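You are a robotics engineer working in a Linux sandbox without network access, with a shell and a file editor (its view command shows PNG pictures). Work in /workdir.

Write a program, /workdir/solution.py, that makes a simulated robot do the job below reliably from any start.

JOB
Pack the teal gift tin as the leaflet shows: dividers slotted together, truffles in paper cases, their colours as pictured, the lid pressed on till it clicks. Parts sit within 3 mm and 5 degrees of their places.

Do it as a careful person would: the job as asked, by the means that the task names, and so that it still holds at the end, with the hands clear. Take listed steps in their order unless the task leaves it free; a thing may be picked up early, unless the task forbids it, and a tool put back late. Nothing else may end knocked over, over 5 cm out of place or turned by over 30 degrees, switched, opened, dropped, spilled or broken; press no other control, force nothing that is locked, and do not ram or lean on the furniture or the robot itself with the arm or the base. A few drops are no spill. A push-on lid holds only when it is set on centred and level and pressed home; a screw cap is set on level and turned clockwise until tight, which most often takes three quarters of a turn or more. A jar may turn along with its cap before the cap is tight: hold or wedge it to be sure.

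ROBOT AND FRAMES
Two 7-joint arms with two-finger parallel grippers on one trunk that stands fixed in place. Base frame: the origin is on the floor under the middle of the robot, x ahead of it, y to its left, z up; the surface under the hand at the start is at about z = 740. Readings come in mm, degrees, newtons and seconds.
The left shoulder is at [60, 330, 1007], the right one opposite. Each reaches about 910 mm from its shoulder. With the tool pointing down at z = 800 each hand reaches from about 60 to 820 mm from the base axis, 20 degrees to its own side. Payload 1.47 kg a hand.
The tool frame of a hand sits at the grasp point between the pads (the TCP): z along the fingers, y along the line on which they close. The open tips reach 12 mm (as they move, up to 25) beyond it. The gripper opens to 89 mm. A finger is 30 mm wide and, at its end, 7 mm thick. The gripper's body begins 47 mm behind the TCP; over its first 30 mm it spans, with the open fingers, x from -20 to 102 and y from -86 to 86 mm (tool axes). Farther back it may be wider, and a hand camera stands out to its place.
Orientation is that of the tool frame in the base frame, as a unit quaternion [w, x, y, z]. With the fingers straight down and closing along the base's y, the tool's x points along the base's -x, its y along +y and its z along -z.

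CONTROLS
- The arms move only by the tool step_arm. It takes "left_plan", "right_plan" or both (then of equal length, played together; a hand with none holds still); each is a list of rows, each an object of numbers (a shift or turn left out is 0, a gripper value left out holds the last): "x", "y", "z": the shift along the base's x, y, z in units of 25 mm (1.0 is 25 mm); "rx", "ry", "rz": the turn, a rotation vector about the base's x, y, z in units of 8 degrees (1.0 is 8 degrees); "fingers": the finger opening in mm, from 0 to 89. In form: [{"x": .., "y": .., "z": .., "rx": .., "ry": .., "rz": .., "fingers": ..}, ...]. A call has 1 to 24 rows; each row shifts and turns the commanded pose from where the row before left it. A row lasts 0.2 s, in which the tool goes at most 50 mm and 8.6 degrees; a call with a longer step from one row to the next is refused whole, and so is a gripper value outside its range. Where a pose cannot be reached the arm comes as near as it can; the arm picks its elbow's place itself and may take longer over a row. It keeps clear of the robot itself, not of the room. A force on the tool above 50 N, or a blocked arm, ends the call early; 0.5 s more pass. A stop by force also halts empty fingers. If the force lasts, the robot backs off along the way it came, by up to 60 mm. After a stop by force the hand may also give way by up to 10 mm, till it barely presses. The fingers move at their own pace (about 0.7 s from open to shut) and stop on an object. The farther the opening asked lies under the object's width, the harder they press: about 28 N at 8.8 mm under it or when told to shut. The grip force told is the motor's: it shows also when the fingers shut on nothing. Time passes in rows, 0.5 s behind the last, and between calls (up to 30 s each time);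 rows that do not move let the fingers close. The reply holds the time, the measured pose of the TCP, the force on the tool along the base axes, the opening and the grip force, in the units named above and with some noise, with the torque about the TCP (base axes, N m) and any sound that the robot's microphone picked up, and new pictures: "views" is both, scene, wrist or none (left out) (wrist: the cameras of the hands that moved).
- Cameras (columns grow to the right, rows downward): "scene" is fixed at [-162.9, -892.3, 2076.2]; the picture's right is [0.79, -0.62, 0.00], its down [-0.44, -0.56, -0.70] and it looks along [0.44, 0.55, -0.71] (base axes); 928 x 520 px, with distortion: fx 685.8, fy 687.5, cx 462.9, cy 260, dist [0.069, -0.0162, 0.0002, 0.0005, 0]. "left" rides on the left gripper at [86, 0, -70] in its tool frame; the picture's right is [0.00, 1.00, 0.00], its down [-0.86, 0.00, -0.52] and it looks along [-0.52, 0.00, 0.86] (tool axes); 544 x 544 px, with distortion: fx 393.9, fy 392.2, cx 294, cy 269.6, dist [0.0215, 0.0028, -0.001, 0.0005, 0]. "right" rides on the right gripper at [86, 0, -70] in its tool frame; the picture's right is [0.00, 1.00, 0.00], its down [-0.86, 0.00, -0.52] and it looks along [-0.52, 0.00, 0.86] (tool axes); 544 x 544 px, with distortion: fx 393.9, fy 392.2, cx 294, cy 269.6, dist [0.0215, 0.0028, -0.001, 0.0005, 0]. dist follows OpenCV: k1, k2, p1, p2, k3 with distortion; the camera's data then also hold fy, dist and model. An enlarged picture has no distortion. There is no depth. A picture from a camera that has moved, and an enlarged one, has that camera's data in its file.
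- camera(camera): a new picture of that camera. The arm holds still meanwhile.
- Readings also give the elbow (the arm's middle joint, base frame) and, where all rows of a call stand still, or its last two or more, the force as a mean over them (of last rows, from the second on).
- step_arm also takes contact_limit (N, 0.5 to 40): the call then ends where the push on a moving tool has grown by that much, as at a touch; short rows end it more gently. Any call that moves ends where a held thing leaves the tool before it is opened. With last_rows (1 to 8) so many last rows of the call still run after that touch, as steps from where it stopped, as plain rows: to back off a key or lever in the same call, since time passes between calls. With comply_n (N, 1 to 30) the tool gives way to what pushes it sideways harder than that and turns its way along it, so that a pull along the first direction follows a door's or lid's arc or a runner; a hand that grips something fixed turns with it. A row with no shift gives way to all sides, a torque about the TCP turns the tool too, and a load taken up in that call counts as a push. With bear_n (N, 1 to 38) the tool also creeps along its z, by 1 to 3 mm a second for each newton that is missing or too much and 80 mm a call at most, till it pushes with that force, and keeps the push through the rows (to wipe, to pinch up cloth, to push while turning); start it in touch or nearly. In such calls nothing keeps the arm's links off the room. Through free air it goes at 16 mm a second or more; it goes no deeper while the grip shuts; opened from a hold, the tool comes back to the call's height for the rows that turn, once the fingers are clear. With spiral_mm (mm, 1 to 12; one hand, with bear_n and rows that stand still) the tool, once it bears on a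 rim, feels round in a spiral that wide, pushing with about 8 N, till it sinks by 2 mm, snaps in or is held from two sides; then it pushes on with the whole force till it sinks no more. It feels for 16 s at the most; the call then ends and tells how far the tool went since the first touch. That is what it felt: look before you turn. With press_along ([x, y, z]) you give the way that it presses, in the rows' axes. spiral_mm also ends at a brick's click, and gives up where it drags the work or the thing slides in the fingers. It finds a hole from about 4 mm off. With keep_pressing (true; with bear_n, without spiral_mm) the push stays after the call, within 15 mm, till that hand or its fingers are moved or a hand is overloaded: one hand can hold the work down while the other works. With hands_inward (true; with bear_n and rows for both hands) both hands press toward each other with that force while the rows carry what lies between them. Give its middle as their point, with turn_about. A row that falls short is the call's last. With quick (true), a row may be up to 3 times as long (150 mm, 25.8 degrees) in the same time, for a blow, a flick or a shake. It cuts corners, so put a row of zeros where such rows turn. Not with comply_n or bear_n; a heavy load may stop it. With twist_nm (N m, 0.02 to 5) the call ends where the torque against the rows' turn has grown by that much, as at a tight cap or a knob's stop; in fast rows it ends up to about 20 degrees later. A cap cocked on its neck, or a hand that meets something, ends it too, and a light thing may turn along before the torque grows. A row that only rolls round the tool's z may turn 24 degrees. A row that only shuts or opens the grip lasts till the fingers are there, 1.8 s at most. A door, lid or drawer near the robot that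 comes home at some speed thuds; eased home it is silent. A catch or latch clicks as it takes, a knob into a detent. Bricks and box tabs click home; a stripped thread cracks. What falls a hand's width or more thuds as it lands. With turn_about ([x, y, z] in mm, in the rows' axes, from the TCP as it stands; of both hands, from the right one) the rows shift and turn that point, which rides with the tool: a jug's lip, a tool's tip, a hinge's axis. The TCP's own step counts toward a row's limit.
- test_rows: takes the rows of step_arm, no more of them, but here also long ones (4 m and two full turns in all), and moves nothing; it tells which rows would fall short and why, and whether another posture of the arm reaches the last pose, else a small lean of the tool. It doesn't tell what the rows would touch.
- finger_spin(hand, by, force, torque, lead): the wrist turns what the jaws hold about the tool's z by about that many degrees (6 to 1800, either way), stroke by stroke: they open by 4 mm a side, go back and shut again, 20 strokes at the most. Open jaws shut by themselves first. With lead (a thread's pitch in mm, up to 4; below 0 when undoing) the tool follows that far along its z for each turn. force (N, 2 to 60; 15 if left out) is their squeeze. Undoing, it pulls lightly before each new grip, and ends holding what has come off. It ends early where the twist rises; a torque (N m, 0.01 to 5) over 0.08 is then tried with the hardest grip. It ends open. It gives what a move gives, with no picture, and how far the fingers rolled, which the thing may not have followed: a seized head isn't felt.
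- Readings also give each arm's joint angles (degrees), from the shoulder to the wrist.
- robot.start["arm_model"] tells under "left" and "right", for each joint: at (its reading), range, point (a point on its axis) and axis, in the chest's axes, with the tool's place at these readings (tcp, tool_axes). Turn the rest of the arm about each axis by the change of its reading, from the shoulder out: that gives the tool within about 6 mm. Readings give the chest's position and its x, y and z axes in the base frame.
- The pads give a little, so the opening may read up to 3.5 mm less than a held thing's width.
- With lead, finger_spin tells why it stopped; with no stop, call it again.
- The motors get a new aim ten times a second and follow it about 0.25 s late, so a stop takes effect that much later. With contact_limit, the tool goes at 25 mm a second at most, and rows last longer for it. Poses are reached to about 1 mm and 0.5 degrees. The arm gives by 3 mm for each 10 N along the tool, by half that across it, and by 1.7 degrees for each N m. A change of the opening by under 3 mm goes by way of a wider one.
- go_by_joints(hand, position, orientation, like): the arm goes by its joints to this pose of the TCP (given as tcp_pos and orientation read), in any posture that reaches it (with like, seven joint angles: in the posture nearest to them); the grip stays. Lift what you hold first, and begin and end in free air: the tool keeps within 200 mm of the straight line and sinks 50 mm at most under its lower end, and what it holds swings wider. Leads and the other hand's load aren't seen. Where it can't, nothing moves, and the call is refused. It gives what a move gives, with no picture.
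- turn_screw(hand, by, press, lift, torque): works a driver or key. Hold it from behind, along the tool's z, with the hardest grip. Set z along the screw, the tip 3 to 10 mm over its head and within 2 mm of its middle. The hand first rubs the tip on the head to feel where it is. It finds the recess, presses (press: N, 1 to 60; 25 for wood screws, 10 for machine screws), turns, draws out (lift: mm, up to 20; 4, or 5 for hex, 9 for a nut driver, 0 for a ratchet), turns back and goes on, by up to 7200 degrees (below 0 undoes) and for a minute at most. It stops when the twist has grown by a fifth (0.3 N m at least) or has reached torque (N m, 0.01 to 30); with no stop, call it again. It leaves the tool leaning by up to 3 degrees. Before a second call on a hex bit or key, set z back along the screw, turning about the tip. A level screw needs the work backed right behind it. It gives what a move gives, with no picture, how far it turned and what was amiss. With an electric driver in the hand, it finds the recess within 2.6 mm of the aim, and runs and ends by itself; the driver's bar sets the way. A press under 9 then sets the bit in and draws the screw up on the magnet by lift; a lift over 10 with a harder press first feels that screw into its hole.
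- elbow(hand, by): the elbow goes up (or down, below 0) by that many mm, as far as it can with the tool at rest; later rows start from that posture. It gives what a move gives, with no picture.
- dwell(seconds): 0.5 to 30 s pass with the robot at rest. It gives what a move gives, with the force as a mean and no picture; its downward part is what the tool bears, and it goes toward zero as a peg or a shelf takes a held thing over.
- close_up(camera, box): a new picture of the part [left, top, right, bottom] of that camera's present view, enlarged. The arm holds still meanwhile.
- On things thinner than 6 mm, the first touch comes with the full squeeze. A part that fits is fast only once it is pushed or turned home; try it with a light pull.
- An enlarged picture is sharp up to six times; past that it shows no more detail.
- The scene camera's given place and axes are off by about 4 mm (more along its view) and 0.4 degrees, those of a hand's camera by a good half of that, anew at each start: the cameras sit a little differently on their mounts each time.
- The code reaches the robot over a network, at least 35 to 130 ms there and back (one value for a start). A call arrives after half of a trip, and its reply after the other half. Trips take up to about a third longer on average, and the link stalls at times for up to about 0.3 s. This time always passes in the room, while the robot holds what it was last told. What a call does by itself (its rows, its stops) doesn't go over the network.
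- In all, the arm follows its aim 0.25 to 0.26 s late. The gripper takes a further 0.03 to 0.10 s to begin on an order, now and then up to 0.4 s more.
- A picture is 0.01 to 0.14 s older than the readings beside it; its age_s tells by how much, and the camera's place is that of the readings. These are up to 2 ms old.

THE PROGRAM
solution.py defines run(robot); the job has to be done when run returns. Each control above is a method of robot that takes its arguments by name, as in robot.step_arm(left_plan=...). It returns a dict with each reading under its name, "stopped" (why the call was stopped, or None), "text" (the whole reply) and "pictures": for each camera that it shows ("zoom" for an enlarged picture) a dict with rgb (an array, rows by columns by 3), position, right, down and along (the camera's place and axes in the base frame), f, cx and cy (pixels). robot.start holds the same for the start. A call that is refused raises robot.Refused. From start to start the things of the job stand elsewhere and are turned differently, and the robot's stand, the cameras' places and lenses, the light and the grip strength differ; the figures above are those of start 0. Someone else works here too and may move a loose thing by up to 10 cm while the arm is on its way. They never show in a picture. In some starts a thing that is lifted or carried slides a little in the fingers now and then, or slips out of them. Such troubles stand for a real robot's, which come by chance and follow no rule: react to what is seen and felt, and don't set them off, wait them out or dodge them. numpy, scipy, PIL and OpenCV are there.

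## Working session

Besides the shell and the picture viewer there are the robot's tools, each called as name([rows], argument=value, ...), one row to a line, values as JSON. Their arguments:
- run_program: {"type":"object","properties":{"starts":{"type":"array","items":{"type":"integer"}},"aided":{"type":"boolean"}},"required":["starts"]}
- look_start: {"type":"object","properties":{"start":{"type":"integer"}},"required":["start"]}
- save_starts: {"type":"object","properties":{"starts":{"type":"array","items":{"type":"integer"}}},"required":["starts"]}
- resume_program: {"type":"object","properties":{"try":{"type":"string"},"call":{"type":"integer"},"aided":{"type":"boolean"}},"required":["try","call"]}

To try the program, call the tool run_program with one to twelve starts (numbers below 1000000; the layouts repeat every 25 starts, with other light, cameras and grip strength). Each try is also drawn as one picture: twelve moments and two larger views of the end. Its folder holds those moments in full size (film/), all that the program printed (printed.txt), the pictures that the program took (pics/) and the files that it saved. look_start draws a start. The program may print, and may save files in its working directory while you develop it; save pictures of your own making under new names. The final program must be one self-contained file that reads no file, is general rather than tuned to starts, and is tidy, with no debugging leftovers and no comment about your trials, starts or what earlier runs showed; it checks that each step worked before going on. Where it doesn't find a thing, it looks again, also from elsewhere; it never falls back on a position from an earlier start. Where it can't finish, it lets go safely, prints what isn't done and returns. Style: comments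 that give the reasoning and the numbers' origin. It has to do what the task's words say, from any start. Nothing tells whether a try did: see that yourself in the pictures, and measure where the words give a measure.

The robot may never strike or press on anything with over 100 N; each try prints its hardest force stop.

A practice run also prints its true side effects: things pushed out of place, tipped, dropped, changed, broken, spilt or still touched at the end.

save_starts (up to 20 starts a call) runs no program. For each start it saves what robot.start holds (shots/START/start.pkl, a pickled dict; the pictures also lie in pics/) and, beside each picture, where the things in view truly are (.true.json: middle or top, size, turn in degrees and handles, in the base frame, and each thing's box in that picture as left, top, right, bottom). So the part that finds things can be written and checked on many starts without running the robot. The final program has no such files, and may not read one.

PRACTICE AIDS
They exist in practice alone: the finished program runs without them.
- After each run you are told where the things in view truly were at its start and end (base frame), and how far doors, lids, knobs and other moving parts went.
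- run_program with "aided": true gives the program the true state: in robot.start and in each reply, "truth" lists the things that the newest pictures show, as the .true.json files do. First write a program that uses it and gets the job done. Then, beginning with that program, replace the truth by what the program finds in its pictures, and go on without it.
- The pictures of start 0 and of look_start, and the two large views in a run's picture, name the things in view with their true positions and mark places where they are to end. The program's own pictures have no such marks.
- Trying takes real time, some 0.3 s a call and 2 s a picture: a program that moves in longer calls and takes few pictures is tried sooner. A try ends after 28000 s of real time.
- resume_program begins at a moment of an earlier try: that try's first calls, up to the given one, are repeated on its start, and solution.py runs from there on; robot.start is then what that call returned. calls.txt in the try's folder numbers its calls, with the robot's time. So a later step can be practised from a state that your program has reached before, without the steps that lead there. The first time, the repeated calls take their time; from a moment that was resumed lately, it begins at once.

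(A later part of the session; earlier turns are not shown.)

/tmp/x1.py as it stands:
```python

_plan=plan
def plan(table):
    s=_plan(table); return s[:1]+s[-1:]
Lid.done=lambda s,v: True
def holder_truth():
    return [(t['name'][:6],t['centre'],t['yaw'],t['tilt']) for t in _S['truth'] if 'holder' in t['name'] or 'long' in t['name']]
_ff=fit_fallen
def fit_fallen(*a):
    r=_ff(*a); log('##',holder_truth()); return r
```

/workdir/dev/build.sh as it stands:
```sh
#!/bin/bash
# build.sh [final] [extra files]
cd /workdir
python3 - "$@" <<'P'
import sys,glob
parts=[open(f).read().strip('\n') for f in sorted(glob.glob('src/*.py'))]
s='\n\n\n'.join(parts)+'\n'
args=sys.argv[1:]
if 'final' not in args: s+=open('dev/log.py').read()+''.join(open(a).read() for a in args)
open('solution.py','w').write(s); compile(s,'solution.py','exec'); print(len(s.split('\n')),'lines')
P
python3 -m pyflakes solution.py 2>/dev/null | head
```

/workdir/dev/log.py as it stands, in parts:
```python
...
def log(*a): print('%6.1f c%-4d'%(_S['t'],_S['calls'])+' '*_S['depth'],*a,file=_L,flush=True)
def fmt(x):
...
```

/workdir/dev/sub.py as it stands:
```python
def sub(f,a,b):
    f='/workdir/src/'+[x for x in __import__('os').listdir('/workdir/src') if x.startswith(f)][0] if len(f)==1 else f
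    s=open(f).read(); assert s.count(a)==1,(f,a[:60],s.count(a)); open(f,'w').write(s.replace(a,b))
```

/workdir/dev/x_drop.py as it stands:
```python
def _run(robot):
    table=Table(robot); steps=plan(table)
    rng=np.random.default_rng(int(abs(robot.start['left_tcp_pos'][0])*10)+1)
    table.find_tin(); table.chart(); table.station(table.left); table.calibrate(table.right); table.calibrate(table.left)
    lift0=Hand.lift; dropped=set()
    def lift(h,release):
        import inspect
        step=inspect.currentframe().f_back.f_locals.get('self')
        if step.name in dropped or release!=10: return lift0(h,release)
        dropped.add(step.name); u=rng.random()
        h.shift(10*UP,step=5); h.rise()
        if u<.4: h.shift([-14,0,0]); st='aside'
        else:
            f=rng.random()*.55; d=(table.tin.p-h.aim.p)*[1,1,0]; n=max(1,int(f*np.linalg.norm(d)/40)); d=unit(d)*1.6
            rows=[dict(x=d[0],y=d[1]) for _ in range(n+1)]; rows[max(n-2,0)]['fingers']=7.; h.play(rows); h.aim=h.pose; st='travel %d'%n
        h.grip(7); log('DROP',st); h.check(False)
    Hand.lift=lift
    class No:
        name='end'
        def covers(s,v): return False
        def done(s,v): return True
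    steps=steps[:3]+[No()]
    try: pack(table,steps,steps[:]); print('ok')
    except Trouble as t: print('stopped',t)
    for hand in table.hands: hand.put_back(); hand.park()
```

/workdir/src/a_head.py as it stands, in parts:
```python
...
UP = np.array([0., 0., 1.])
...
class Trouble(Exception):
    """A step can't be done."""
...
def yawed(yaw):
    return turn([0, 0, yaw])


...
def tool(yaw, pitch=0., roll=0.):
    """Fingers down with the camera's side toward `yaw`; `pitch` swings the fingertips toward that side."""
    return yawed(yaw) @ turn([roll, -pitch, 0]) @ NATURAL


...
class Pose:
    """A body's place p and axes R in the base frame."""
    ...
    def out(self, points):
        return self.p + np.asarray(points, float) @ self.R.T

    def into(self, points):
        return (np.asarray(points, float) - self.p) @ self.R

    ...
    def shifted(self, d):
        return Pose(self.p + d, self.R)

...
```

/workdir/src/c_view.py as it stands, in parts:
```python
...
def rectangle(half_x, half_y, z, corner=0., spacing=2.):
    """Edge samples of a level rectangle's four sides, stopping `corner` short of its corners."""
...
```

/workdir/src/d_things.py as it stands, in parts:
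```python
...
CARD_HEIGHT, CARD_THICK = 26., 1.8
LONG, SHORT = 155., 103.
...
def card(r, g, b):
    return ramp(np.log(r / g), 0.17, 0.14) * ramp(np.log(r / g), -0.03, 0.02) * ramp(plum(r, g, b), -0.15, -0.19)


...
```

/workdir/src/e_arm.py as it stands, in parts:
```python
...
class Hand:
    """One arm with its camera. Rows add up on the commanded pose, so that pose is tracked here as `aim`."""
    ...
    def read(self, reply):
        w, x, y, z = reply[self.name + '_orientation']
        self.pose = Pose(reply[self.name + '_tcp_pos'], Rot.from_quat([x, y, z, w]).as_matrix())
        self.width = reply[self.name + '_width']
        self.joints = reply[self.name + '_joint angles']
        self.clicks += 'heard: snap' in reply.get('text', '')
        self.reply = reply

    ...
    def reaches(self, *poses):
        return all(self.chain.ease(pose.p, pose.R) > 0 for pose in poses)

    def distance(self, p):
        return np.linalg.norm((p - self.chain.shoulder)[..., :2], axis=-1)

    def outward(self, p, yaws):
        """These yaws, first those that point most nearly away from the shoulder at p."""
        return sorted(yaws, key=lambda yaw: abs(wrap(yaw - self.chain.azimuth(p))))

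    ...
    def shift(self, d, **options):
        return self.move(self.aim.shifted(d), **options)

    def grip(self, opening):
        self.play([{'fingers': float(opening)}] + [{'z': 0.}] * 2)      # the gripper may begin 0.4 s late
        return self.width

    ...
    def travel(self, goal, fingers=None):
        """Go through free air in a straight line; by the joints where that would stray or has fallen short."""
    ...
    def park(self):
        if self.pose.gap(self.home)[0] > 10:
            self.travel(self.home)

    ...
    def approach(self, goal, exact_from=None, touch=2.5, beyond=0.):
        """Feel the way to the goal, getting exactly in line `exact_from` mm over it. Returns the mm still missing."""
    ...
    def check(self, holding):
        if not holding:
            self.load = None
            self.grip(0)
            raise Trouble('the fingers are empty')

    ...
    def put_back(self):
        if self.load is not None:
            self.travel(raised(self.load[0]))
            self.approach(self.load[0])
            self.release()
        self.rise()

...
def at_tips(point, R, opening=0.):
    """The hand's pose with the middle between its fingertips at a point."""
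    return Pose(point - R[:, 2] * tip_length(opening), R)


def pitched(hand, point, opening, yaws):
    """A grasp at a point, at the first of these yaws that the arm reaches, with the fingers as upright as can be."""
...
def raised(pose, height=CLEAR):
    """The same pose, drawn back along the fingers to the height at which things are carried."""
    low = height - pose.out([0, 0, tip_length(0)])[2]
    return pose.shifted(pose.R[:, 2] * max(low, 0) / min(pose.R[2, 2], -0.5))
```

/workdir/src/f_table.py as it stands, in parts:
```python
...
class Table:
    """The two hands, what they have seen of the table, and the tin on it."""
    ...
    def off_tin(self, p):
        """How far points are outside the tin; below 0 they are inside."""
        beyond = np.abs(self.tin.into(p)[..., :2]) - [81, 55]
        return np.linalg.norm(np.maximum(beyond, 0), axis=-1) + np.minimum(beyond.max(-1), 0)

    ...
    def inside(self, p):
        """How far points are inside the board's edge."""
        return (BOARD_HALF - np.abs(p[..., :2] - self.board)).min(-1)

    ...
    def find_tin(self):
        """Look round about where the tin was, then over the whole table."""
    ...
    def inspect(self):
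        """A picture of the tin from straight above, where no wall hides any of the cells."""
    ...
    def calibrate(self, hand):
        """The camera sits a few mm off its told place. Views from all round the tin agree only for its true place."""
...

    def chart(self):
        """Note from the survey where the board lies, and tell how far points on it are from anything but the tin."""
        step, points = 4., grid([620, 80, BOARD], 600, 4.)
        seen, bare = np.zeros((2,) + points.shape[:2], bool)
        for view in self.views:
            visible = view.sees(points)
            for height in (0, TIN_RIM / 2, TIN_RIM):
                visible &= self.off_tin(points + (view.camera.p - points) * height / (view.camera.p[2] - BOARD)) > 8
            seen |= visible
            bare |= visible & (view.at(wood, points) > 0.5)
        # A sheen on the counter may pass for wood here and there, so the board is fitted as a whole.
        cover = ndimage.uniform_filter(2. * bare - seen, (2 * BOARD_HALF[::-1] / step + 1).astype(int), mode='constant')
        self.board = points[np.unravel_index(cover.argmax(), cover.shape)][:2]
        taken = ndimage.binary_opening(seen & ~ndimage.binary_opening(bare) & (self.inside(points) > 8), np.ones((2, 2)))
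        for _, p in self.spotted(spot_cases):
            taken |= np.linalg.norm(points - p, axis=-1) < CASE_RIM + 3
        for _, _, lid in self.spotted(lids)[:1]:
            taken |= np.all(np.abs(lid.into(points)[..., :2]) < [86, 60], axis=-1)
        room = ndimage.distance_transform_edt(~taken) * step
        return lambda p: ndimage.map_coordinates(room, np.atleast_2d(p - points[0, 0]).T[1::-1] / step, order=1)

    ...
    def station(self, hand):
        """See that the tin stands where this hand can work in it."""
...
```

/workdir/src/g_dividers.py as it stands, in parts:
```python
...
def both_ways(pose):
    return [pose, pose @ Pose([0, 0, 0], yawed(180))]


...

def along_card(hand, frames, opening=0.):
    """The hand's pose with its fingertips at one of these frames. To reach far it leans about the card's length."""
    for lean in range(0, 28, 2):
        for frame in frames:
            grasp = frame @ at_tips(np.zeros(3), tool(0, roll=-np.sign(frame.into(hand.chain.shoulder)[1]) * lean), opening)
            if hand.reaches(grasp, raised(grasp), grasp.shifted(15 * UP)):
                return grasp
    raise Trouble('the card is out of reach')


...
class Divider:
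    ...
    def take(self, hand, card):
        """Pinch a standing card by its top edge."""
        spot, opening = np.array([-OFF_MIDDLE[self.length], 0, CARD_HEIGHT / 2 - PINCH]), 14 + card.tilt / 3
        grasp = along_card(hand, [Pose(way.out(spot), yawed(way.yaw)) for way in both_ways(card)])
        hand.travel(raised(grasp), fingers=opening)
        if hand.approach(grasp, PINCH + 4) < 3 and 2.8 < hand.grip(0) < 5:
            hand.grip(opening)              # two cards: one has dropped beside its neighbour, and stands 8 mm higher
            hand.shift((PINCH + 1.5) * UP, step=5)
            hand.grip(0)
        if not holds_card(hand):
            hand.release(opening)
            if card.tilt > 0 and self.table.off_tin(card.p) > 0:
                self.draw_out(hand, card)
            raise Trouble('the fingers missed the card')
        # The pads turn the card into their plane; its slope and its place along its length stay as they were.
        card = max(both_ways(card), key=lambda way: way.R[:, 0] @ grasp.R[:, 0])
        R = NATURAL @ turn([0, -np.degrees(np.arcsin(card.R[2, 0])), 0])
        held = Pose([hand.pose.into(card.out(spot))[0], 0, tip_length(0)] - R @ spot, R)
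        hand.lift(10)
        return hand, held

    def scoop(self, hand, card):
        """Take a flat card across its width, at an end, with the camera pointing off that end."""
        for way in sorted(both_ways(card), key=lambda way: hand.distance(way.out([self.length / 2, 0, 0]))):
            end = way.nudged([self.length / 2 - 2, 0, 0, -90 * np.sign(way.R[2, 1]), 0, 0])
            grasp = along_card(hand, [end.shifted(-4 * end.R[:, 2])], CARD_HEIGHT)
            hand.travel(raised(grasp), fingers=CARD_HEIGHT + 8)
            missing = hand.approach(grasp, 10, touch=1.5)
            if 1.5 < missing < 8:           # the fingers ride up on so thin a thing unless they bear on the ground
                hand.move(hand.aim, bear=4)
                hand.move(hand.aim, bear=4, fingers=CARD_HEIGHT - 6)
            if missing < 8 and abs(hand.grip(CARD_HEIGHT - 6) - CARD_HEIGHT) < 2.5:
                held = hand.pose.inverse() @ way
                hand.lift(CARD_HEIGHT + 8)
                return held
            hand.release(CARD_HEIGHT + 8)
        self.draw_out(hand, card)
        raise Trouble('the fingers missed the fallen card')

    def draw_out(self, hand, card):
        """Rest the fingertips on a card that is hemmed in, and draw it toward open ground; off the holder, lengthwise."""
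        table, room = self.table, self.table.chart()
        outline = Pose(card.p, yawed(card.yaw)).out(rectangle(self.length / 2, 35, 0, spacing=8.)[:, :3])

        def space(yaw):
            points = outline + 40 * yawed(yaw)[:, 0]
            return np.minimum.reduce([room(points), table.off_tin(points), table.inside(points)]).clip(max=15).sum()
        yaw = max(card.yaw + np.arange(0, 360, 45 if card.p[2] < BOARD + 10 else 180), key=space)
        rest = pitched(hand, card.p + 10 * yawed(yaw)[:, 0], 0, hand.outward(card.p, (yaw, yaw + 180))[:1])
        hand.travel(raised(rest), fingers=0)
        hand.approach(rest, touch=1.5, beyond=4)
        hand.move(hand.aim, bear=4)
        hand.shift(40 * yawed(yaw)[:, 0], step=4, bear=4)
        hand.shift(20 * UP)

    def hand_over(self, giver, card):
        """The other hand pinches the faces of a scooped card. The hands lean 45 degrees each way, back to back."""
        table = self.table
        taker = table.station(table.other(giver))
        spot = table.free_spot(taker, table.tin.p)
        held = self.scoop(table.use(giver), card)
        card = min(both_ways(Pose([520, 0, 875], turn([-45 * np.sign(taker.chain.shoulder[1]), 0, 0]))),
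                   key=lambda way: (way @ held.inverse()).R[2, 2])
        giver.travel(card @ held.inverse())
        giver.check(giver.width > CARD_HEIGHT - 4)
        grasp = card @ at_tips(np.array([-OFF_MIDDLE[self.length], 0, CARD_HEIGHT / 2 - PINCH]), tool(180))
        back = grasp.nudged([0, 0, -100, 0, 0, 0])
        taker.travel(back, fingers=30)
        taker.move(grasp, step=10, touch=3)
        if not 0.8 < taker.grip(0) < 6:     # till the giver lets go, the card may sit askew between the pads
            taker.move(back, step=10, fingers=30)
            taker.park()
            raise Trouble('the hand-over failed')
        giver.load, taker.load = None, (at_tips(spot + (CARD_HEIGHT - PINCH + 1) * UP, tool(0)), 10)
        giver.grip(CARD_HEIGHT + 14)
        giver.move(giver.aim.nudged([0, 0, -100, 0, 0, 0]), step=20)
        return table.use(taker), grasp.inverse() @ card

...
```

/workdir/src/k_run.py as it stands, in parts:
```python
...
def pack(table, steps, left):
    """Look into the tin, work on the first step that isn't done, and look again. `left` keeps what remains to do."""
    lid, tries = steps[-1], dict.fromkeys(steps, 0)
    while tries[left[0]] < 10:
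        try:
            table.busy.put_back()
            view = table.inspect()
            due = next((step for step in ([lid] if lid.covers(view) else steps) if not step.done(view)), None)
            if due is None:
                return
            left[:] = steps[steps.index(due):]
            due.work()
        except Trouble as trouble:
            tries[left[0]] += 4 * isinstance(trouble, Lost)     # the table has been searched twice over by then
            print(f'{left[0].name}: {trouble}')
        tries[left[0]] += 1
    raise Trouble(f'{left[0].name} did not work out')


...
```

run_program(starts=[100], aided=true)

```text
start 100: the program ran to its end; ended at 224 s after 127 calls; force stops 0; side effects: none; picture: runs/047_start100/film.png
truly, at the start (base frame, mm): gift tin middle [588.0, -62.0, 776.0], turned -179.0 degrees; long divider middle [795.0, 175.0, 771.0], turned -90.0 degrees; short divider middle [723.0, 175.0, 771.0], turned -90.0 degrees; short divider middle [759.0, 175.0, 771.0], turned -90.0 degrees; paper case middle [465.0, 100.0, 756.0], turned 130.0 degrees; dark truffle middle [714.0, -217.0, 774.0], turned -90.0 degrees; paper case middle [591.0, 116.0, 763.0], turned -127.0 degrees; coconut truffle middle [654.0, -217.0, 774.0], turned -40.0 degrees; paper case middle [519.0, 191.0, 763.0], turned 168.0 degrees; pistachio truffle middle [714.0, -333.0, 774.0], turned 10.0 degrees; paper case middle [860.0, 264.0, 757.0], turned -88.0 degrees; pistachio truffle middle [654.0, -275.0, 774.0], turned 60.0 degrees; paper case middle [517.0, 271.0, 763.0], turned 146.0 degrees; coconut truffle middle [654.0, -333.0, 774.0], turned 110.0 degrees; paper case middle [650.0, 337.0, 763.0], turned 91.0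 degrees; dark truffle middle [714.0, -275.0, 774.0], turned 160.0 degrees
truly, at the end (base frame, mm): gift tin middle [572.0, -51.0, 776.0], turned -180.0 degrees; long divider middle [572.0, -51.0, 773.0], turned 0.0 degrees; short divider middle [725.0, 176.0, 771.0], turned -90.0 degrees; short divider middle [761.0, 176.0, 771.0], turned -90.0 degrees; paper case middle [465.0, 100.0, 756.0], turned 130.0 degrees; dark truffle middle [714.0, -217.0, 774.0], turned -90.0 degrees; paper case middle [591.0, 116.0, 763.0], turned -127.0 degrees; coconut truffle middle [654.0, -217.0, 774.0], turned -40.0 degrees; paper case middle [519.0, 191.0, 763.0], turned 168.0 degrees; pistachio truffle middle [714.0, -333.0, 774.0], turned 10.0 degrees; paper case middle [860.0, 264.0, 757.0], turned -88.0 degrees; pistachio truffle middle [654.0, -275.0, 774.0], turned 60.0 degrees; paper case middle [517.0, 271.0, 763.0], turned 146.0 degrees; coconut truffle middle [654.0, -333.0, 774.0], turned 110.0 degrees; paper case middle [650.0, 337.0, 763.0], turned 91.0 degrees; dark truffle middle [714.0, -275.0, 774.0], turned 160.0 degrees
The tin is packed.
t=224 calls=127 pics=32
```

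```bash
cd /workdir; grep -A75 "> take the long" runs/047_start100/log.txt | cut -c1-220 | head -90
```

```text
 154.5 c88   > take the long divider left <794.4,175.0,771.0 y-90.2 t0.0>
 165.1 c92    = approach left <791.0,175.0,799.0 y-90.2 t8.0> 13.00 -> 0.38 err [0.3 0.2]
 166.5 c93    = grip left 0 -> 1.70 24.5N
 169.3 c95   = take -> (left <0.2,0.0,28.3 y0.0 t0.0>) 
 169.3 c95   > insert the long divider left <0.2,0.0,28.3 y0.0 t0.0>
 172.7 c97    = follow_tin  left -> (True v028) <572.4,-50.9,753.2 y0.3 t0.1> TRUE long divider [573.0, -52.0, 845.0] y0.0 t0
 172.7 c97    > watch the long divider left <0.2,0.0,28.3 y0.0 t0.0>
 176.6 c100    = spot_held v029 (<572.8,-52.2,844.6 y0.1 t0.1> 0.71) TRUE long divider [573.0, -52.0, 845.0] y0.0 t0
 184.0 c102   = watch -> <0.3,-0.0,29.0 y-0.0 t0.1> 
 189.2 c106   = approach left <572.0,-50.9,843.2 y0.3 t0.1> 0.00 -> -0.23 err [ 0.1 -0.5]
 192.6 c107   = push left tips [572.1 -51.1 777.1] short by 0.3
 193.7 c108   = grip left 10 -> 9.90 0.0N
 199.1 c112  = inspect  -> v030 TRUE tin [572.0, -51.0, 776.0] y-180.0 (est-true [ 0.1 -0.3]); l[ 0  0 19] y0 t0
 199.1 c112  = done the long divider v030 False skew -0.2 flush False
 199.1 c112  > press the long divider left
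 203.2 c114   = follow_tin  left -> (True v031) <572.3,-51.3,753.2 y0.1 t0.1> TRUE gift tin [572.0, -51.0, 776.0] y-180.0 t0
 207.5 c116   = push left tips [626.2 -51.  786. ] short by 4.9
 213.1 c119   = push left tips [519.9 -51.6 786.1] short by 4.9
 220.4 c125  = inspect  -> v032 TRUE tin [572.0, -51.0, 776.0] y-180.0 (est-true [-0. -0.]); l[ 0  0 19] y0 t0
 220.4 c125  = done the long divider v032 True skew 0.0 flush True
```

```bash
cd /workdir; cat dev/x_resume.py; sed -n 126,175p runs/046_start100/calls.txt | tr '\n' ';'; ls shots | tr '\n' ' '
```

```text
# resume with the state of an earlier run
def resumed_table(robot):
    R='/workdir/runs/@RUN@'
    import glob
    m={}
    for f in sorted(glob.glob(R+'/v???.pkl'))[:@VIEW@]:
        d=pickle.load(open(f,'rb')); m[d['name']]=d
    now=robot.start
    robot.start=pickle.load(open('/workdir/shots/@START@/start.pkl','rb'))
    init=Hand.__init__
    def hi(h,r,name): init(h,r,name); h.read(now); h.aim=h.pose; h.mount,h.balance=Pose(*m[name]['mount']),m[name]['balance']
    Hand.__init__=hi
    table=Table(robot)
    table.tin=Pose(*d['tin']); table.survey(); table.chart()
    return table
def _run(robot):
    table=resumed_table(robot)
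    table.truffles_begun=True; table.busy=table.right
    steps=plan(table)
    for s in steps[:3]: s.inserted=s.flush=True
    left=steps[:]
    try: pack(table,steps,left); print('packed')
    except Trouble as t: print('Stopped',t)
    for h in table.hands: h.put_back(); h.park()
126 223.2 s step_arm;127 223.2 s close_up;128 224.8 s step_arm;129 224.8 s close_up;130 227.4 s step_arm;131 230.1 s go_by_joints;132 231.2 s step_arm;133 242.8 s go_by_joints;134 243.9 s step_arm;135 244.0 s close_up;136 247.3 s step_arm;137 247.3 s close_up;138 249.6 s step_arm;139 249.6 s close_up;140 251.2 s step_arm;141 251.2 s close_up;142 253.8 s step_arm;143 256.4 s go_by_joints;144 257.6 s step_arm;145 269.5 s go_by_joints;146 270.8 s step_arm;147 274.6 s step_arm;148 275.7 s step_arm;149 276.8 s step_arm;150 278.0 s step_arm;151 279.1 s step_arm;152 280.3 s step_arm;153 281.4 s step_arm;154 283.2 s step_arm;155 284.5 s step_arm;156 285.9 s step_arm;157 287.2 s step_arm;158 288.7 s step_arm;159 291.7 s step_arm;160 294.0 s step_arm;161 295.4 s step_arm;162 297.2 s go_by_joints;163 298.5 s step_arm;164 302.1 s step_arm;165 303.2 s step_arm;166 304.3 s step_arm;167 305.5 s step_arm;168 306.6 s step_arm;169 307.8 s step_arm;170 308.9 s step_arm;171 310.6 s step_arm;172 312.0 s step_arm;173 313.3 s step_arm;174 314.7 s step_arm;175 325.3 s step_arm;0 1 10 11 12 13 14 15 16 17 18 19 2 20 21 22 23 24 3 4 5 6 7 8 9 
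```

save_starts(starts=[100])

```text
shots/100: start.pkl, pics/000_scene.true.json, pics/000_right.true.json, pics/000_left.true.json
```

```bash
cd /workdir; python3 - <<'P'
exec(open('dev/sub.py').read())
sub('g','''def along_card(hand, frames, opening=0.):
    """The hand's pose with its fingertips at one of these frames. To reach far it leans about the card's length."""
    for lean in range(0, 28, 2):
        for frame in frames:
            grasp = frame @ at_tips(np.zeros(3), tool(0, roll=-np.sign(frame.into(hand.chain.shoulder)[1]) * lean), opening)
            if hand.reaches(grasp, raised(grasp), grasp.shifted(15 * UP)):
                return grasp
    raise Trouble('the card is out of reach')
''','''def along_card(hand, frames, opening, most):
    """The hand's pose with its fingertips at one of these frames, or None. To reach far it leans about the card's
    length, by `most` degrees at the most."""
    for lean in range(0, most + 1, 2):
        for frame in frames:
            grasp = frame @ at_tips(np.zeros(3), tool(0, roll=-np.sign(frame.into(hand.chain.shoulder)[1]) * lean), opening)
            if hand.reaches(grasp, raised(grasp), grasp.shifted(15 * UP)):
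                return grasp
''')
sub('g','''for way in both_ways(card)])
        hand.travel(raised(grasp), fingers=opening)
''','''for way in both_ways(card)], 0, 26)
        if grasp is None:
            self.draw_out(hand, card)
            raise Trouble('the card was out of reach')
        hand.travel(raised(grasp), fingers=opening)
''')
sub('g','''            grasp = along_card(hand, [end.shifted(-4 * end.R[:, 2])], CARD_HEIGHT)
''','''            grasp = along_card(hand, [end.shifted(-4 * end.R[:, 2])], CARD_HEIGHT, 2)
            if grasp is None:               # with more lean, one finger would pass over the card
                continue
''')
sub('g',"raise Trouble('the fingers missed the fallen card')","raise Trouble('the fallen card could not be taken where it lay')")
s=open('src/g_dividers.py').read()
a=s.index('    def draw_out'); b=s.index('    def hand_over')
s=s[:a]+'''    def draw_out(self, hand, card):
        """Rest the fingertips on a card that is hemmed in or far off, and draw it toward open ground within reach."""
        table, flat = self.table, Pose(card.p, yawed(card.yaw))
        room = table.chart(but=(flat, [self.length / 2 + 4, CARD_HEIGHT / 2 + 4]))
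        outline = flat.out(rectangle(self.length / 2, CARD_HEIGHT / 2, 0, spacing=6.)[:, :3])
        rest = pitched(hand, card.p, 0, hand.outward(card.p, (card.yaw, card.yaw + 180))[:1])

        def space(move):
            points, side = outline + move, np.sign(table.inside(card.p))        # it can't cross the board's edge
            return np.minimum.reduce([room(points), table.off_tin(points), side * table.inside(points) + 6])

        def merit(move):
            bump = min(0, *(space(share * move).min() for share in np.arange(0.1, 1.05, 0.1)))
            too_far = max(hand.distance(card.p + move) + 30 - hand.span, 0)
            return space(move).clip(max=25).mean() + bump - too_far / 5 - np.linalg.norm(move) / 30
        moves = [far * yawed(card.yaw + aside)[:, 0] for far in (30, 60, 90, 130) for aside in range(0, 360, 15)]
        move = next(move for move in sorted(moves, key=merit, reverse=True) if hand.reaches(rest.shifted(move)))
        hand.travel(raised(rest), fingers=0)
        hand.approach(rest, touch=1.5, beyond=4)
        hand.move(hand.aim, bear=4)
        hand.shift(move, step=6, bear=4)
        hand.shift(20 * UP)

'''+s[b:]
open('src/g_dividers.py','w').write(s)
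sub('f','''    def chart(self):
        """Note from the survey where the board lies, and tell how far points on it are from anything but the tin."""
''','''    def chart(self, but=None):
        """Note from the survey where the board lies, and tell how far points are from the things on it; below 0 they
        are inside one. The tin is left out, and so is `but`, a pose with a half length and width."""
''')
sub('f','''        room = ndimage.distance_transform_edt(~taken) * step
''','''        if but is not None:
            taken &= np.any(np.abs(but[0].into(points)[..., :2]) > but[1], axis=-1)
        room = (ndimage.distance_transform_edt(~taken) - ndimage.distance_transform_edt(taken)) * step
''')
sub('k','while tries[left[0]] < 10:','while tries[left[0]] < 12:')
sub('k','tries[left[0]] += 4 * isinstance','tries[left[0]] += 5 * isinstance')
P
cat > dev/x_drop3.py <<'P'

# forced drops of the cards right over the holder, as natural slips come
def holder_truth():
    return [(t['name'][:6],t['centre'],t['yaw'],t['tilt']) for t in _S['truth'] if 'holder' in t['name']]
_ff=fit_fallen
def fit_fallen(*a):
    r=_ff(*a); log('##',holder_truth()); return r
_sh=Hand.shift
def sh(h,d,**k):
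    if k.get('step')==6: log('## DRAG',fmt(np.array(d,float)))
    return _sh(h,d,**k)
Hand.shift=sh
def _run(robot):
    table=Table(robot); steps=plan(table)
    rng=np.random.default_rng(int(abs(robot.start['left_tcp_pos'][0])*10)+SEED)
    table.find_tin(); table.chart(); table.station(table.left); table.calibrate(table.right); table.calibrate(table.left)
    lift0=Hand.lift; dropped=set()
    def lift(h,release):
        import inspect
        step=inspect.currentframe().f_back.f_locals.get('self')
        if step.name in dropped or release!=10: return lift0(h,release)
        dropped.add(step.name)
        h.shift(10*UP,step=5); z=rng.uniform(15,50); h.shift(-h.aim.R[:,2]*z,step=20)
        d=np.array([rng.uniform(*(LONG_DX if step.length==LONG else (-12,12))),rng.uniform(-8,8),0])
        if h.reaches(h.aim.shifted(d)): h.shift(d)
        h.grip(7); log('DROP',z,d); h.check(False)
    Hand.lift=lift
    class No:
        name='end'
        def covers(s,v): return False
        def done(s,v): return True
    steps=steps[:NCARDS]+[No()]
    try: pack(table,steps,steps[:]); print('ok')
    except Trouble as t: print('stopped',t)
    for hand in table.hands: hand.put_back(); hand.park()
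P
echo "
SEED=1; LONG_DX=(4,20); NCARDS=1" > /tmp/x1.py; dev/build.sh dev/x_drop3.py /tmp/x1.py
```

```text
2022 lines
```

run_program(starts=[0,1,2,3,6,8], aided=true)

```text
start 0: the program ran to its end; ended at 327 s after 168 calls; force stops 0; side effects: none; picture: runs/049_start0/film.png
truly, at the start (base frame, mm): gift tin middle [588.0, -62.0, 776.0], turned -179.0 degrees; long divider middle [795.0, 175.0, 771.0], turned -90.0 degrees; short divider middle [723.0, 175.0, 771.0], turned -90.0 degrees; short divider middle [759.0, 175.0, 771.0], turned -90.0 degrees; paper case middle [465.0, 100.0, 756.0], turned 130.0 degrees; dark truffle middle [714.0, -217.0, 774.0], turned -90.0 degrees; paper case middle [591.0, 116.0, 763.0], turned -127.0 degrees; coconut truffle middle [654.0, -217.0, 774.0], turned -40.0 degrees; paper case middle [519.0, 191.0, 763.0], turned 168.0 degrees; pistachio truffle middle [714.0, -333.0, 774.0], turned 10.0 degrees; paper case middle [860.0, 264.0, 757.0], turned -88.0 degrees; pistachio truffle middle [654.0, -275.0, 774.0], turned 60.0 degrees; paper case middle [517.0, 271.0, 763.0], turned 146.0 degrees; coconut truffle middle [654.0, -333.0, 774.0], turned 110.0 degrees; paper case middle [650.0, 337.0, 763.0], turned 91.0 degrees; dark truffle middle [714.0, -275.0, 774.0], turned 160.0 degrees
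truly, at the end (base frame, mm): gift tin middle [573.0, -59.0, 776.0], turned -180.0 degrees; long divider middle [572.0, -58.0, 773.0], turned 0.0 degrees; short divider middle [725.0, 175.0, 771.0], turned -89.0 degrees; short divider middle [761.0, 175.0, 771.0], turned -90.0 degrees; paper case middle [465.0, 100.0, 756.0], turned 130.0 degrees; dark truffle middle [714.0, -217.0, 774.0], turned -90.0 degrees; paper case middle [591.0, 116.0, 763.0], turned -127.0 degrees; coconut truffle middle [654.0, -217.0, 774.0], turned -40.0 degrees; paper case middle [519.0, 191.0, 763.0], turned 168.0 degrees; pistachio truffle middle [714.0, -333.0, 774.0], turned 10.0 degrees; paper case middle [860.0, 264.0, 757.0], turned -88.0 degrees; pistachio truffle middle [654.0, -275.0, 774.0], turned 60.0 degrees; paper case middle [517.0, 271.0, 763.0], turned 146.0 degrees; coconut truffle middle [654.0, -333.0, 774.0], turned 110.0 degrees; paper case middle [650.0, 337.0, 763.0], turned 91.0 degrees; dark truffle middle [714.0, -275.0, 774.0], turned 160.0 degrees
the long divider: the fingers are empty
ok
t=327 calls=166 pics=38

start 1: the program ran to its end; ended at 332 s after 188 calls; force stops 0; side effects: none; picture: runs/049_start1/film.png
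truly, at the start (base frame, mm): gift tin middle [590.0, -65.0, 776.0], turned 20.0 degrees; long divider middle [836.0, 161.0, 771.0], turned -89.0 degrees; short divider middle [764.0, 160.0, 771.0], turned -89.0 degrees; short divider middle [800.0, 160.0, 771.0], turned -89.0 degrees; paper case middle [613.0, 236.0, 763.0], turned -110.0 degrees; dark truffle middle [761.0, -233.0, 774.0], turned -89.0 degrees; paper case middle [629.0, 78.0, 763.0], turned 4.0 degrees; coconut truffle middle [701.0, -233.0, 774.0], turned -39.0 degrees; paper case middle [727.0, 306.0, 763.0], turned 166.0 degrees; pistachio truffle middle [762.0, -349.0, 774.0], turned 11.0 degrees; paper case middle [612.0, 314.0, 763.0], turned 62.0 degrees; pistachio truffle middle [702.0, -291.0, 774.0], turned 61.0 degrees; paper case middle [546.0, 157.0, 763.0], turned 139.0 degrees; coconut truffle middle [702.0, -349.0, 774.0], turned 111.0 degrees; paper case middle [534.0, 68.0, 763.0], turned -43.0 degrees; dark truffle middle [762.0, -291.0, 774.0], turned 161.0 degrees
truly, at the end (base frame, mm): gift tin middle [614.0, -40.0, 776.0], turned 60.0 degrees; long divider middle [615.0, -40.0, 773.0], turned -120.0 degrees; short divider middle [771.0, 154.0, 771.0], turned -88.0 degrees; short divider middle [806.0, 154.0, 771.0], turned -88.0 degrees; paper case middle [613.0, 236.0, 763.0], turned -110.0 degrees; dark truffle middle [761.0, -233.0, 774.0], turned -89.0 degrees; paper case middle [629.0, 78.0, 763.0], turned 4.0 degrees; coconut truffle middle [701.0, -233.0, 774.0], turned -39.0 degrees; paper case middle [727.0, 306.0, 763.0], turned 166.0 degrees; pistachio truffle middle [762.0, -349.0, 774.0], turned 11.0 degrees; paper case middle [612.0, 314.0, 763.0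], turned 62.0 degrees; pistachio truffle middle [702.0, -291.0, 774.0], turned 61.0 degrees; paper case middle [546.0, 157.0, 763.0], turned 139.0 degrees; coconut truffle middle [702.0, -349.0, 774.0], turned 111.0 degrees; paper case middle [534.0, 68.0, 763.0], turned -43.0 degrees; dark truffle middle [762.0, -291.0, 774.0], turned 161.0 degrees
the long divider: the fingers are empty
ok
t=332 calls=188 pics=44

start 2: the program ran to its end; ended at 268 s after 145 calls; force stops 0; side effects: none; picture: runs/049_start2/film.png
truly, at the start (base frame, mm): gift tin middle [503.0, 33.0, 775.0], turned 89.0 degrees; long divider middle [795.0, 325.0, 771.0], turned -90.0 degrees; short divider middle [723.0, 325.0, 771.0], turned -90.0 degrees; short divider middle [759.0, 325.0, 771.0], turned -90.0 degrees; paper case middle [630.0, 459.0, 763.0], turned 75.0 degrees; dark truffle middle [714.0, -67.0, 774.0], turned -90.0 degrees; paper case middle [542.0, 286.0, 763.0], turned 56.0 degrees; coconut truffle middle [654.0, -67.0, 774.0], turned -40.0 degrees; paper case middle [565.0, 185.0, 763.0], turned -84.0 degrees; pistachio truffle middle [714.0, -183.0, 774.0], turned 10.0 degrees; paper case middle [681.0, 236.0, 763.0], turned 81.0 degrees; pistachio truffle middle [654.0, -125.0, 774.0], turned 60.0 degrees; paper case middle [701.0, 431.0, 763.0], turned -46.0 degrees; coconut truffle middle [654.0, -183.0, 774.0], turned 110.0 degrees; paper case middle [501.0, 185.0, 763.0], turned 42.0 degrees; dark truffle middle [714.0, -125.0, 774.0], turned 160.0 degrees
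truly, at the end (base frame, mm): gift tin middle [543.0, 33.0, 776.0], turned 89.0 degrees; long divider middle [542.0, 33.0, 773.0], turned -91.0 degrees; short divider middle [726.0, 325.0, 771.0], turned -90.0 degrees; short divider middle [762.0, 325.0, 771.0], turned -90.0 degrees; paper case middle [630.0, 459.0, 763.0], turned 75.0 degrees; dark truffle middle [714.0, -67.0, 774.0], turned -90.0 degrees; paper case middle [542.0, 286.0, 763.0], turned 56.0 degrees; coconut truffle middle [654.0, -67.0, 774.0], turned -40.0 degrees; paper case middle [565.0, 185.0, 763.0], turned -84.0 degrees; pistachio truffle middle [714.0, -183.0, 774.0], turned 10.0 degrees; paper case middle [681.0, 236.0, 763.0], turned 81.0 degrees; pistachio truffle middle [654.0, -125.0, 774.0], turned 60.0 degrees; paper case middle [701.0, 431.0, 763.0], turned -46.0 degrees; coconut truffle middle [654.0, -183.0, 774.0], turned 110.0 degrees; paper case middle [501.0, 185.0, 763.0], turned 42.0 degrees; dark truffle middle [714.0, -125.0, 774.0], turned 160.0 degrees
the long divider: the fingers are empty
ok
t=268 calls=145 pics=35

start 3: the program ran to its end; ended at 334 s after 196 calls; force stops 0; side effects: none; picture: runs/049_start3/film.png
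truly, at the start (base frame, mm): gift tin middle [481.0, -78.0, 776.0], turned -83.0 degrees; long divider middle [745.0, 275.0, 771.0], turned -90.0 degrees; short divider middle [673.0, 275.0, 771.0], turned -90.0 degrees; short divider middle [709.0, 275.0, 771.0], turned -90.0 degrees; paper case middle [538.0, 143.0, 763.0], turned 72.0 degrees; dark truffle middle [664.0, -117.0, 774.0], turned -90.0 degrees; paper case middle [814.0, 326.0, 749.0], turned 90.0 degrees; coconut truffle middle [604.0, -117.0, 774.0], turned -40.0 degrees; paper case middle [581.0, 340.0, 763.0], turned 145.0 degrees; pistachio truffle middle [664.0, -233.0, 774.0], turned 10.0 degrees; paper case middle [679.0, 410.0, 763.0], turned 89.0 degrees; pistachio truffle middle [604.0, -175.0, 774.0], turned 60.0 degrees; paper case middle [563.0, 427.0, 763.0], turned -179.0 degrees; coconut truffle middle [604.0, -233.0, 774.0], turned 110.0 degrees; paper case middle [456.0, 401.0, 763.0], turned -150.0 degrees; dark truffle middle [664.0, -175.0, 774.0], turned 160.0 degrees
truly, at the end (base frame, mm): gift tin middle [507.0, 9.0, 776.0], turned -103.0 degrees; long divider middle [763.0, 282.0, 767.0], turned -90.0 degrees; short divider middle [673.0, 275.0, 771.0], turned -90.0 degrees; short divider middle [709.0, 275.0, 771.0], turned -90.0 degrees; paper case middle [538.0, 143.0, 763.0], turned 72.0 degrees; dark truffle middle [664.0, -117.0, 774.0], turned -90.0 degrees; paper case middle [814.0, 326.0, 749.0], turned 90.0 degrees; coconut truffle middle [604.0, -117.0, 774.0], turned -40.0 degrees; paper case middle [581.0, 340.0, 763.0], turned 145.0 degrees; pistachio truffle middle [664.0, -233.0, 774.0], turned 10.0 degrees; paper case middle [679.0, 410.0, 763.0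], turned 89.0 degrees; pistachio truffle middle [604.0, -175.0, 774.0], turned 60.0 degrees; paper case middle [563.0, 427.0, 763.0], turned -179.0 degrees; coconut truffle middle [604.0, -233.0, 774.0], turned 110.0 degrees; paper case middle [456.0, 401.0, 763.0], turned -150.0 degrees; dark truffle middle [664.0, -175.0, 774.0], turned 160.0 degrees
the long divider: the fingers are empty
the long divider: no divider is to be seen
the long divider: no divider is to be seen
stopped the long divider did not work out
t=334 calls=196 pics=56

start 6: the program ran to its end; ended at 437 s after 230 calls; force stops 0; side effects: none; picture: runs/049_start6/film.png
truly, at the start (base frame, mm): gift tin middle [509.0, 5.0, 775.0], turned -31.0 degrees; long divider middle [795.0, 175.0, 771.0], turned -90.0 degrees; short divider middle [723.0, 175.0, 771.0], turned -90.0 degrees; short divider middle [759.0, 175.0, 771.0], turned -90.0 degrees; paper case middle [575.0, 164.0, 763.0], turned 72.0 degrees; dark truffle middle [714.0, -217.0, 774.0], turned -90.0 degrees; paper case middle [691.0, 326.0, 763.0], turned 32.0 degrees; coconut truffle middle [654.0, -217.0, 774.0], turned -40.0 degrees; paper case middle [518.0, 261.0, 763.0], turned 89.0 degrees; pistachio truffle middle [714.0, -333.0, 774.0], turned 10.0 degrees; paper case middle [519.0, -167.0, 763.0], turned 147.0 degrees; pistachio truffle middle [654.0, -275.0, 774.0], turned 60.0 degrees; paper case middle [655.0, -9.0, 763.0], turned 97.0 degrees; coconut truffle middle [654.0, -333.0, 774.0], turned 110.0 degrees; paper case middle [756.0, 264.0, 763.0], turned 7.0 degrees; dark truffle middle [714.0, -275.0, 774.0], turned 160.0 degrees
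truly, at the end (base frame, mm): gift tin middle [573.0, -59.0, 776.0], turned -71.0 degrees; long divider middle [573.0, -59.0, 773.0], turned 109.0 degrees; short divider middle [597.0, 177.0, 771.0], turned -90.0 degrees; short divider middle [632.0, 177.0, 771.0], turned -90.0 degrees; paper case middle [565.0, 164.0, 763.0], turned 72.0 degrees; dark truffle middle [714.0, -217.0, 774.0], turned -90.0 degrees; paper case middle [691.0, 326.0, 763.0], turned 32.0 degrees; coconut truffle middle [654.0, -217.0, 774.0], turned -40.0 degrees; paper case middle [518.0, 261.0, 763.0], turned 89.0 degrees; pistachio truffle middle [714.0, -333.0, 774.0], turned 10.0 degrees; paper case middle [519.0, -167.0, 763.0], turned 147.0 degrees; pistachio truffle middle [654.0, -275.0, 774.0], turned 60.0 degrees; paper case middle [655.0, -9.0, 763.0], turned 97.0 degrees; coconut truffle middle [654.0, -333.0, 774.0], turned 110.0 degrees; paper case middle [738.0, 284.0, 763.0], turned -21.0 degrees; dark truffle middle [714.0, -275.0, 774.0], turned 160.0 degrees
the long divider: the fingers are empty
the long divider: the fallen card could not be taken where it lay
ok
t=437 calls=230 pics=53

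start 8: the program ran to its end; ended at 265 s after 137 calls; force stops 0; side effects: none; picture: runs/049_start8/film.png
truly, at the start (base frame, mm): gift tin middle [589.0, 10.0, 776.0], turned -90.0 degrees; long divider middle [795.0, 225.0, 771.0], turned -90.0 degrees; short divider middle [723.0, 225.0, 771.0], turned -90.0 degrees; short divider middle [759.0, 225.0, 771.0], turned -90.0 degrees; paper case middle [527.0, 261.0, 763.0], turned -64.0 degrees; dark truffle middle [714.0, -167.0, 774.0], turned -90.0 degrees; paper case middle [862.0, 308.0, 756.0], turned 42.0 degrees; coconut truffle middle [654.0, -167.0, 774.0], turned -40.0 degrees; paper case middle [493.0, 136.0, 763.0], turned 92.0 degrees; pistachio truffle middle [714.0, -283.0, 774.0], turned 10.0 degrees; paper case middle [602.0, 376.0, 763.0], turned 77.0 degrees; pistachio truffle middle [654.0, -225.0, 774.0], turned 60.0 degrees; paper case middle [606.0, 241.0, 763.0], turned 103.0 degrees; coconut truffle middle [654.0, -283.0, 774.0], turned 110.0 degrees; paper case middle [497.0, 342.0, 763.0], turned -84.0 degrees; dark truffle middle [714.0, -225.0, 774.0], turned 160.0 degrees
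truly, at the end (base frame, mm): gift tin middle [589.0, 10.0, 776.0], turned -90.0 degrees; long divider middle [589.0, 9.0, 773.0], turned 90.0 degrees; short divider middle [726.0, 225.0, 771.0], turned -90.0 degrees; short divider middle [762.0, 225.0, 771.0], turned -90.0 degrees; paper case middle [527.0, 261.0, 763.0], turned -64.0 degrees; dark truffle middle [714.0, -167.0, 774.0], turned -90.0 degrees; paper case middle [862.0, 308.0, 756.0], turned 42.0 degrees; coconut truffle middle [654.0, -167.0, 774.0], turned -40.0 degrees; paper case middle [493.0, 136.0, 763.0], turned 92.0 degrees; pistachio truffle middle [714.0, -283.0, 774.0], turned 10.0 degrees; paper case middle [602.0, 376.0, 763.0], turned 77.0 degrees; pistachio truffle middle [654.0, -225.0, 774.0], turned 60.0 degrees; paper case middle [606.0, 241.0, 763.0], turned 103.0 degrees; coconut truffle middle [654.0, -283.0, 774.0], turned 110.0 degrees; paper case middle [497.0, 342.0, 763.0], turned -84.0 degrees; dark truffle middle [714.0, -225.0, 774.0], turned 160.0 degrees
the long divider: the fingers are empty
ok
t=265 calls=135 pics=29
```

```bash
cd /workdir; for f in runs/048_*/log.txt; do echo == $f; grep "DROP\|##\|fit_fallen\|! \(take\|hand_over\|insert\)\|> insert\|Error\|spot_standing" $f | cut -c1-175 | sed 's/TRUE long divider/T/; s/ \+/ /g' | head -24; done
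```

```text
== runs/048_*/log.txtgrep: runs/048_*/log.txt: No such file or directory
```

```bash
cd /workdir; ls runs | tail -7; for f in runs/049_*/log.txt; do echo == $f; grep "DROP\|##\|fit_fallen\|! \(take\|hand_over\|insert\)\|> insert\|Error\|spot_standing" $f | cut -c1-175 | sed 's/TRUE long divider/T/; s/ \+/ /g' | head -16; done
```

```text
047_start100
049_start0
049_start1
049_start2
049_start3
049_start6
049_start8
== runs/049_start0/log.txt
 162.6 c86 = spot_standing v027 (<795.1,175.5,771.0 y-89.8 t0.0> 1.00) T [795.0, 175.0, 771.0] y-90.0 t0
 185.8 c99 DROP 32.9213642220614 [11.3 6.36 0. ]
 187.2 c100 ! take Trouble('the fingers are empty')
 195.3 c105 = spot_standing v029 (<724.7,193.5,771.0 y-89.3 t0.0> 0.67) TRUE short divider [725.0, 175.0, 771.0] y-89.0 t0
 199.5 c109 = fit_fallen (v030 v031) (<778.5,206.4,767.1 y90.5 t90.0> 0.62) T [778.0, 175.0, 767.0] y-90.0 t90
 199.5 c109 ## []
 204.8 c113 = fit_fallen (v032 v033) (<778.4,175.1,766.5 y90.5 t90.0> 0.95) T [778.0, 175.0, 767.0] y-90.0 t90
 204.8 c113 ## []
 267.4 c134 > insert the long divider right <0.0,0.0,28.3 y180.0 t0.0>
== runs/049_start1/log.txt
 223.6 c127 = spot_standing v037 (<835.7,160.1,771.0 y-89.1 t0.0> 0.99) T [836.0, 161.0, 771.0] y-89.0 t0
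 247.1 c141 DROP 34.09893556478959 [9.14 4.69 0. ]
 248.5 c142 ! take Trouble('the fingers are empty')
 261.0 c149 = spot_standing v039 (<838.4,163.0,771.0 y-88.6 t0.0> 0.99) T [839.0, 163.0, 771.0] y-89.0 t0
 279.1 c157 > insert the long divider left <1.0,0.0,28.3 y0.0 t0.0>
== runs/049_start2/log.txt
 170.7 c93 = spot_standing v028 (<794.8,325.1,771.0 y-90.1 t0.0> 0.99) T [795.0, 325.0, 771.0] y-90.0 t0
 186.9 c101 DROP 18.791879192602543 [10.83 6.39 0. ]
 188.2 c102 ! take Trouble('the fingers are empty')
 196.4 c107 = spot_standing v030 (<795.8,324.2,771.0 y-90.3 t0.0> 0.99) T [796.0, 325.0, 771.0] y-90.0 t0
 210.6 c113 > insert the long divider left <-0.6,0.0,28.3 y0.0 t0.0>
== runs/049_start3/log.txt
 173.9 c93 = spot_standing v028 (<745.0,271.7,771.0 y-89.8 t0.0> 0.98) T [745.0, 275.0, 771.0] y-90.0 t0
 198.0 c107 DROP 24.33488509021119 [17.33 6.33 0. ]
 199.4 c108 ! take Trouble('the fingers are empty')
 209.7 c115 = spot_standing v030 (<673.2,290.5,771.0 y-89.9 t0.0> 0.68) TRUE short divider [673.0, 275.0, 771.0] y-90.0 t0
 239.2 c135 = spot_standing v037 (<673.2,279.3,771.0 y-89.9 t0.0> 0.67) TRUE short divider [673.0, 275.0, 771.0] y-90.0 t0
 268.4 c155 = spot_standing v043 (<709.1,286.7,771.0 y-89.8 t0.0> 0.67) TRUE short divider [709.0, 275.0, 771.0] y-90.0 t0
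 300.8 c176 = spot_standing v050 (<673.2,286.8,771.0 y90.1 t0.0> 0.67) TRUE short divider [673.0, 275.0, 771.0] y-90.0 t0
 329.9 c194 = spot_standing v056 (<673.1,287.4,771.0 y90.1 t0.0> 0.67) TRUE short divider [673.0, 275.0, 771.0] y-90.0 t0
== runs/049_start6/log.txt
 174.2 c91 = spot_standing v027 (<795.1,174.6,771.0 y-89.9 t0.0> 0.99) T [795.0, 175.0, 771.0] y-90.0 t0
 190.6 c99 DROP 47.21548447515911 [13.28 -1.51 0. ]
 191.9 c100 ! take Trouble('the fingers are empty')
 199.7 c105 = spot_standing v029 (<760.8,200.2,771.0 y-89.5 t0.0> 0.73) TRUE short divider [761.0, 175.0, 771.0] y-90.0 t0
 203.8 c109 = fit_fallen (v030 v031) (<776.9,174.6,769.0 y89.1 t85.8> 0.84) T [777.0, 175.0, 769.0] y-91.0 t90
 203.8 c109 ## []
 239.6 c116 ## DRAG [-130. 2.1 0. ]
 246.1 c118 ! hand_over Trouble('the fallen card could not be taken where it lay')
 284.1 c143 = spot_standing v040 (<597.3,192.3,771.0 y-90.1 t0.0> 0.69) TRUE short divider [597.0, 177.0, 771.0] y-90.0 t0
 288.2 c147 = fit_fallen (v041 v042) (<649.0,197.3,766.2 y88.6 t90.0> 0.64) T [648.0, 177.0, 767.0] y-92.0 t90
 288.2 c147 ## []
 293.3 c151 = fit_fallen (v043 v044) (<647.3,138.5,765.1 y88.7 t90.0> 0.56) T [648.0, 177.0, 767.0] y-92.0 t90
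 293.3 c151 ## []
 304.5 c157 = spot_standing v045 (<661.6,11.8,771.0 y14.8 t0.0> 0.21) TRUE paper case [655.0, -9.0, 763.0] y97.0 t0
 311.5 c162 = spot_standing v046 (<631.3,202.2,771.0 y-90.2 t0.0> 0.67) TRUE short divider [632.0, 177.0, 771.0] y-90.0 t6
 315.2 c166 = fit_fallen (v047 v048) (<648.3,176.1,766.2 y88.5 t90.0> 0.88) T [648.0, 177.0, 767.0] y-92.0 t90
== runs/049_start8/log.txt
 104.9 c56 = spot_standing v020 (<794.9,225.6,771.0 y-90.3 t0.0> 0.99) T [795.0, 225.0, 771.0] y-90.0 t0
 125.9 c68 DROP 36.046944781683436 [ 4.85 -4.68 0. ]
 127.3 c69 ! take Trouble('the fingers are empty')
 134.9 c74 = spot_standing v022 (<726.0,244.4,771.0 y-90.5 t0.0> 0.67) TRUE short divider [726.0, 225.0, 771.0] y-90.0 t0
 138.9 c78 = fit_fallen (v023 v024) (<784.7,220.5,766.8 y89.5 t90.0> 0.97) T [784.0, 220.0, 767.0] y-90.0 t90
 138.9 c78 ## []
 205.5 c104 > insert the long divider right <0.0,0.0,28.3 y180.0 t0.0>
```

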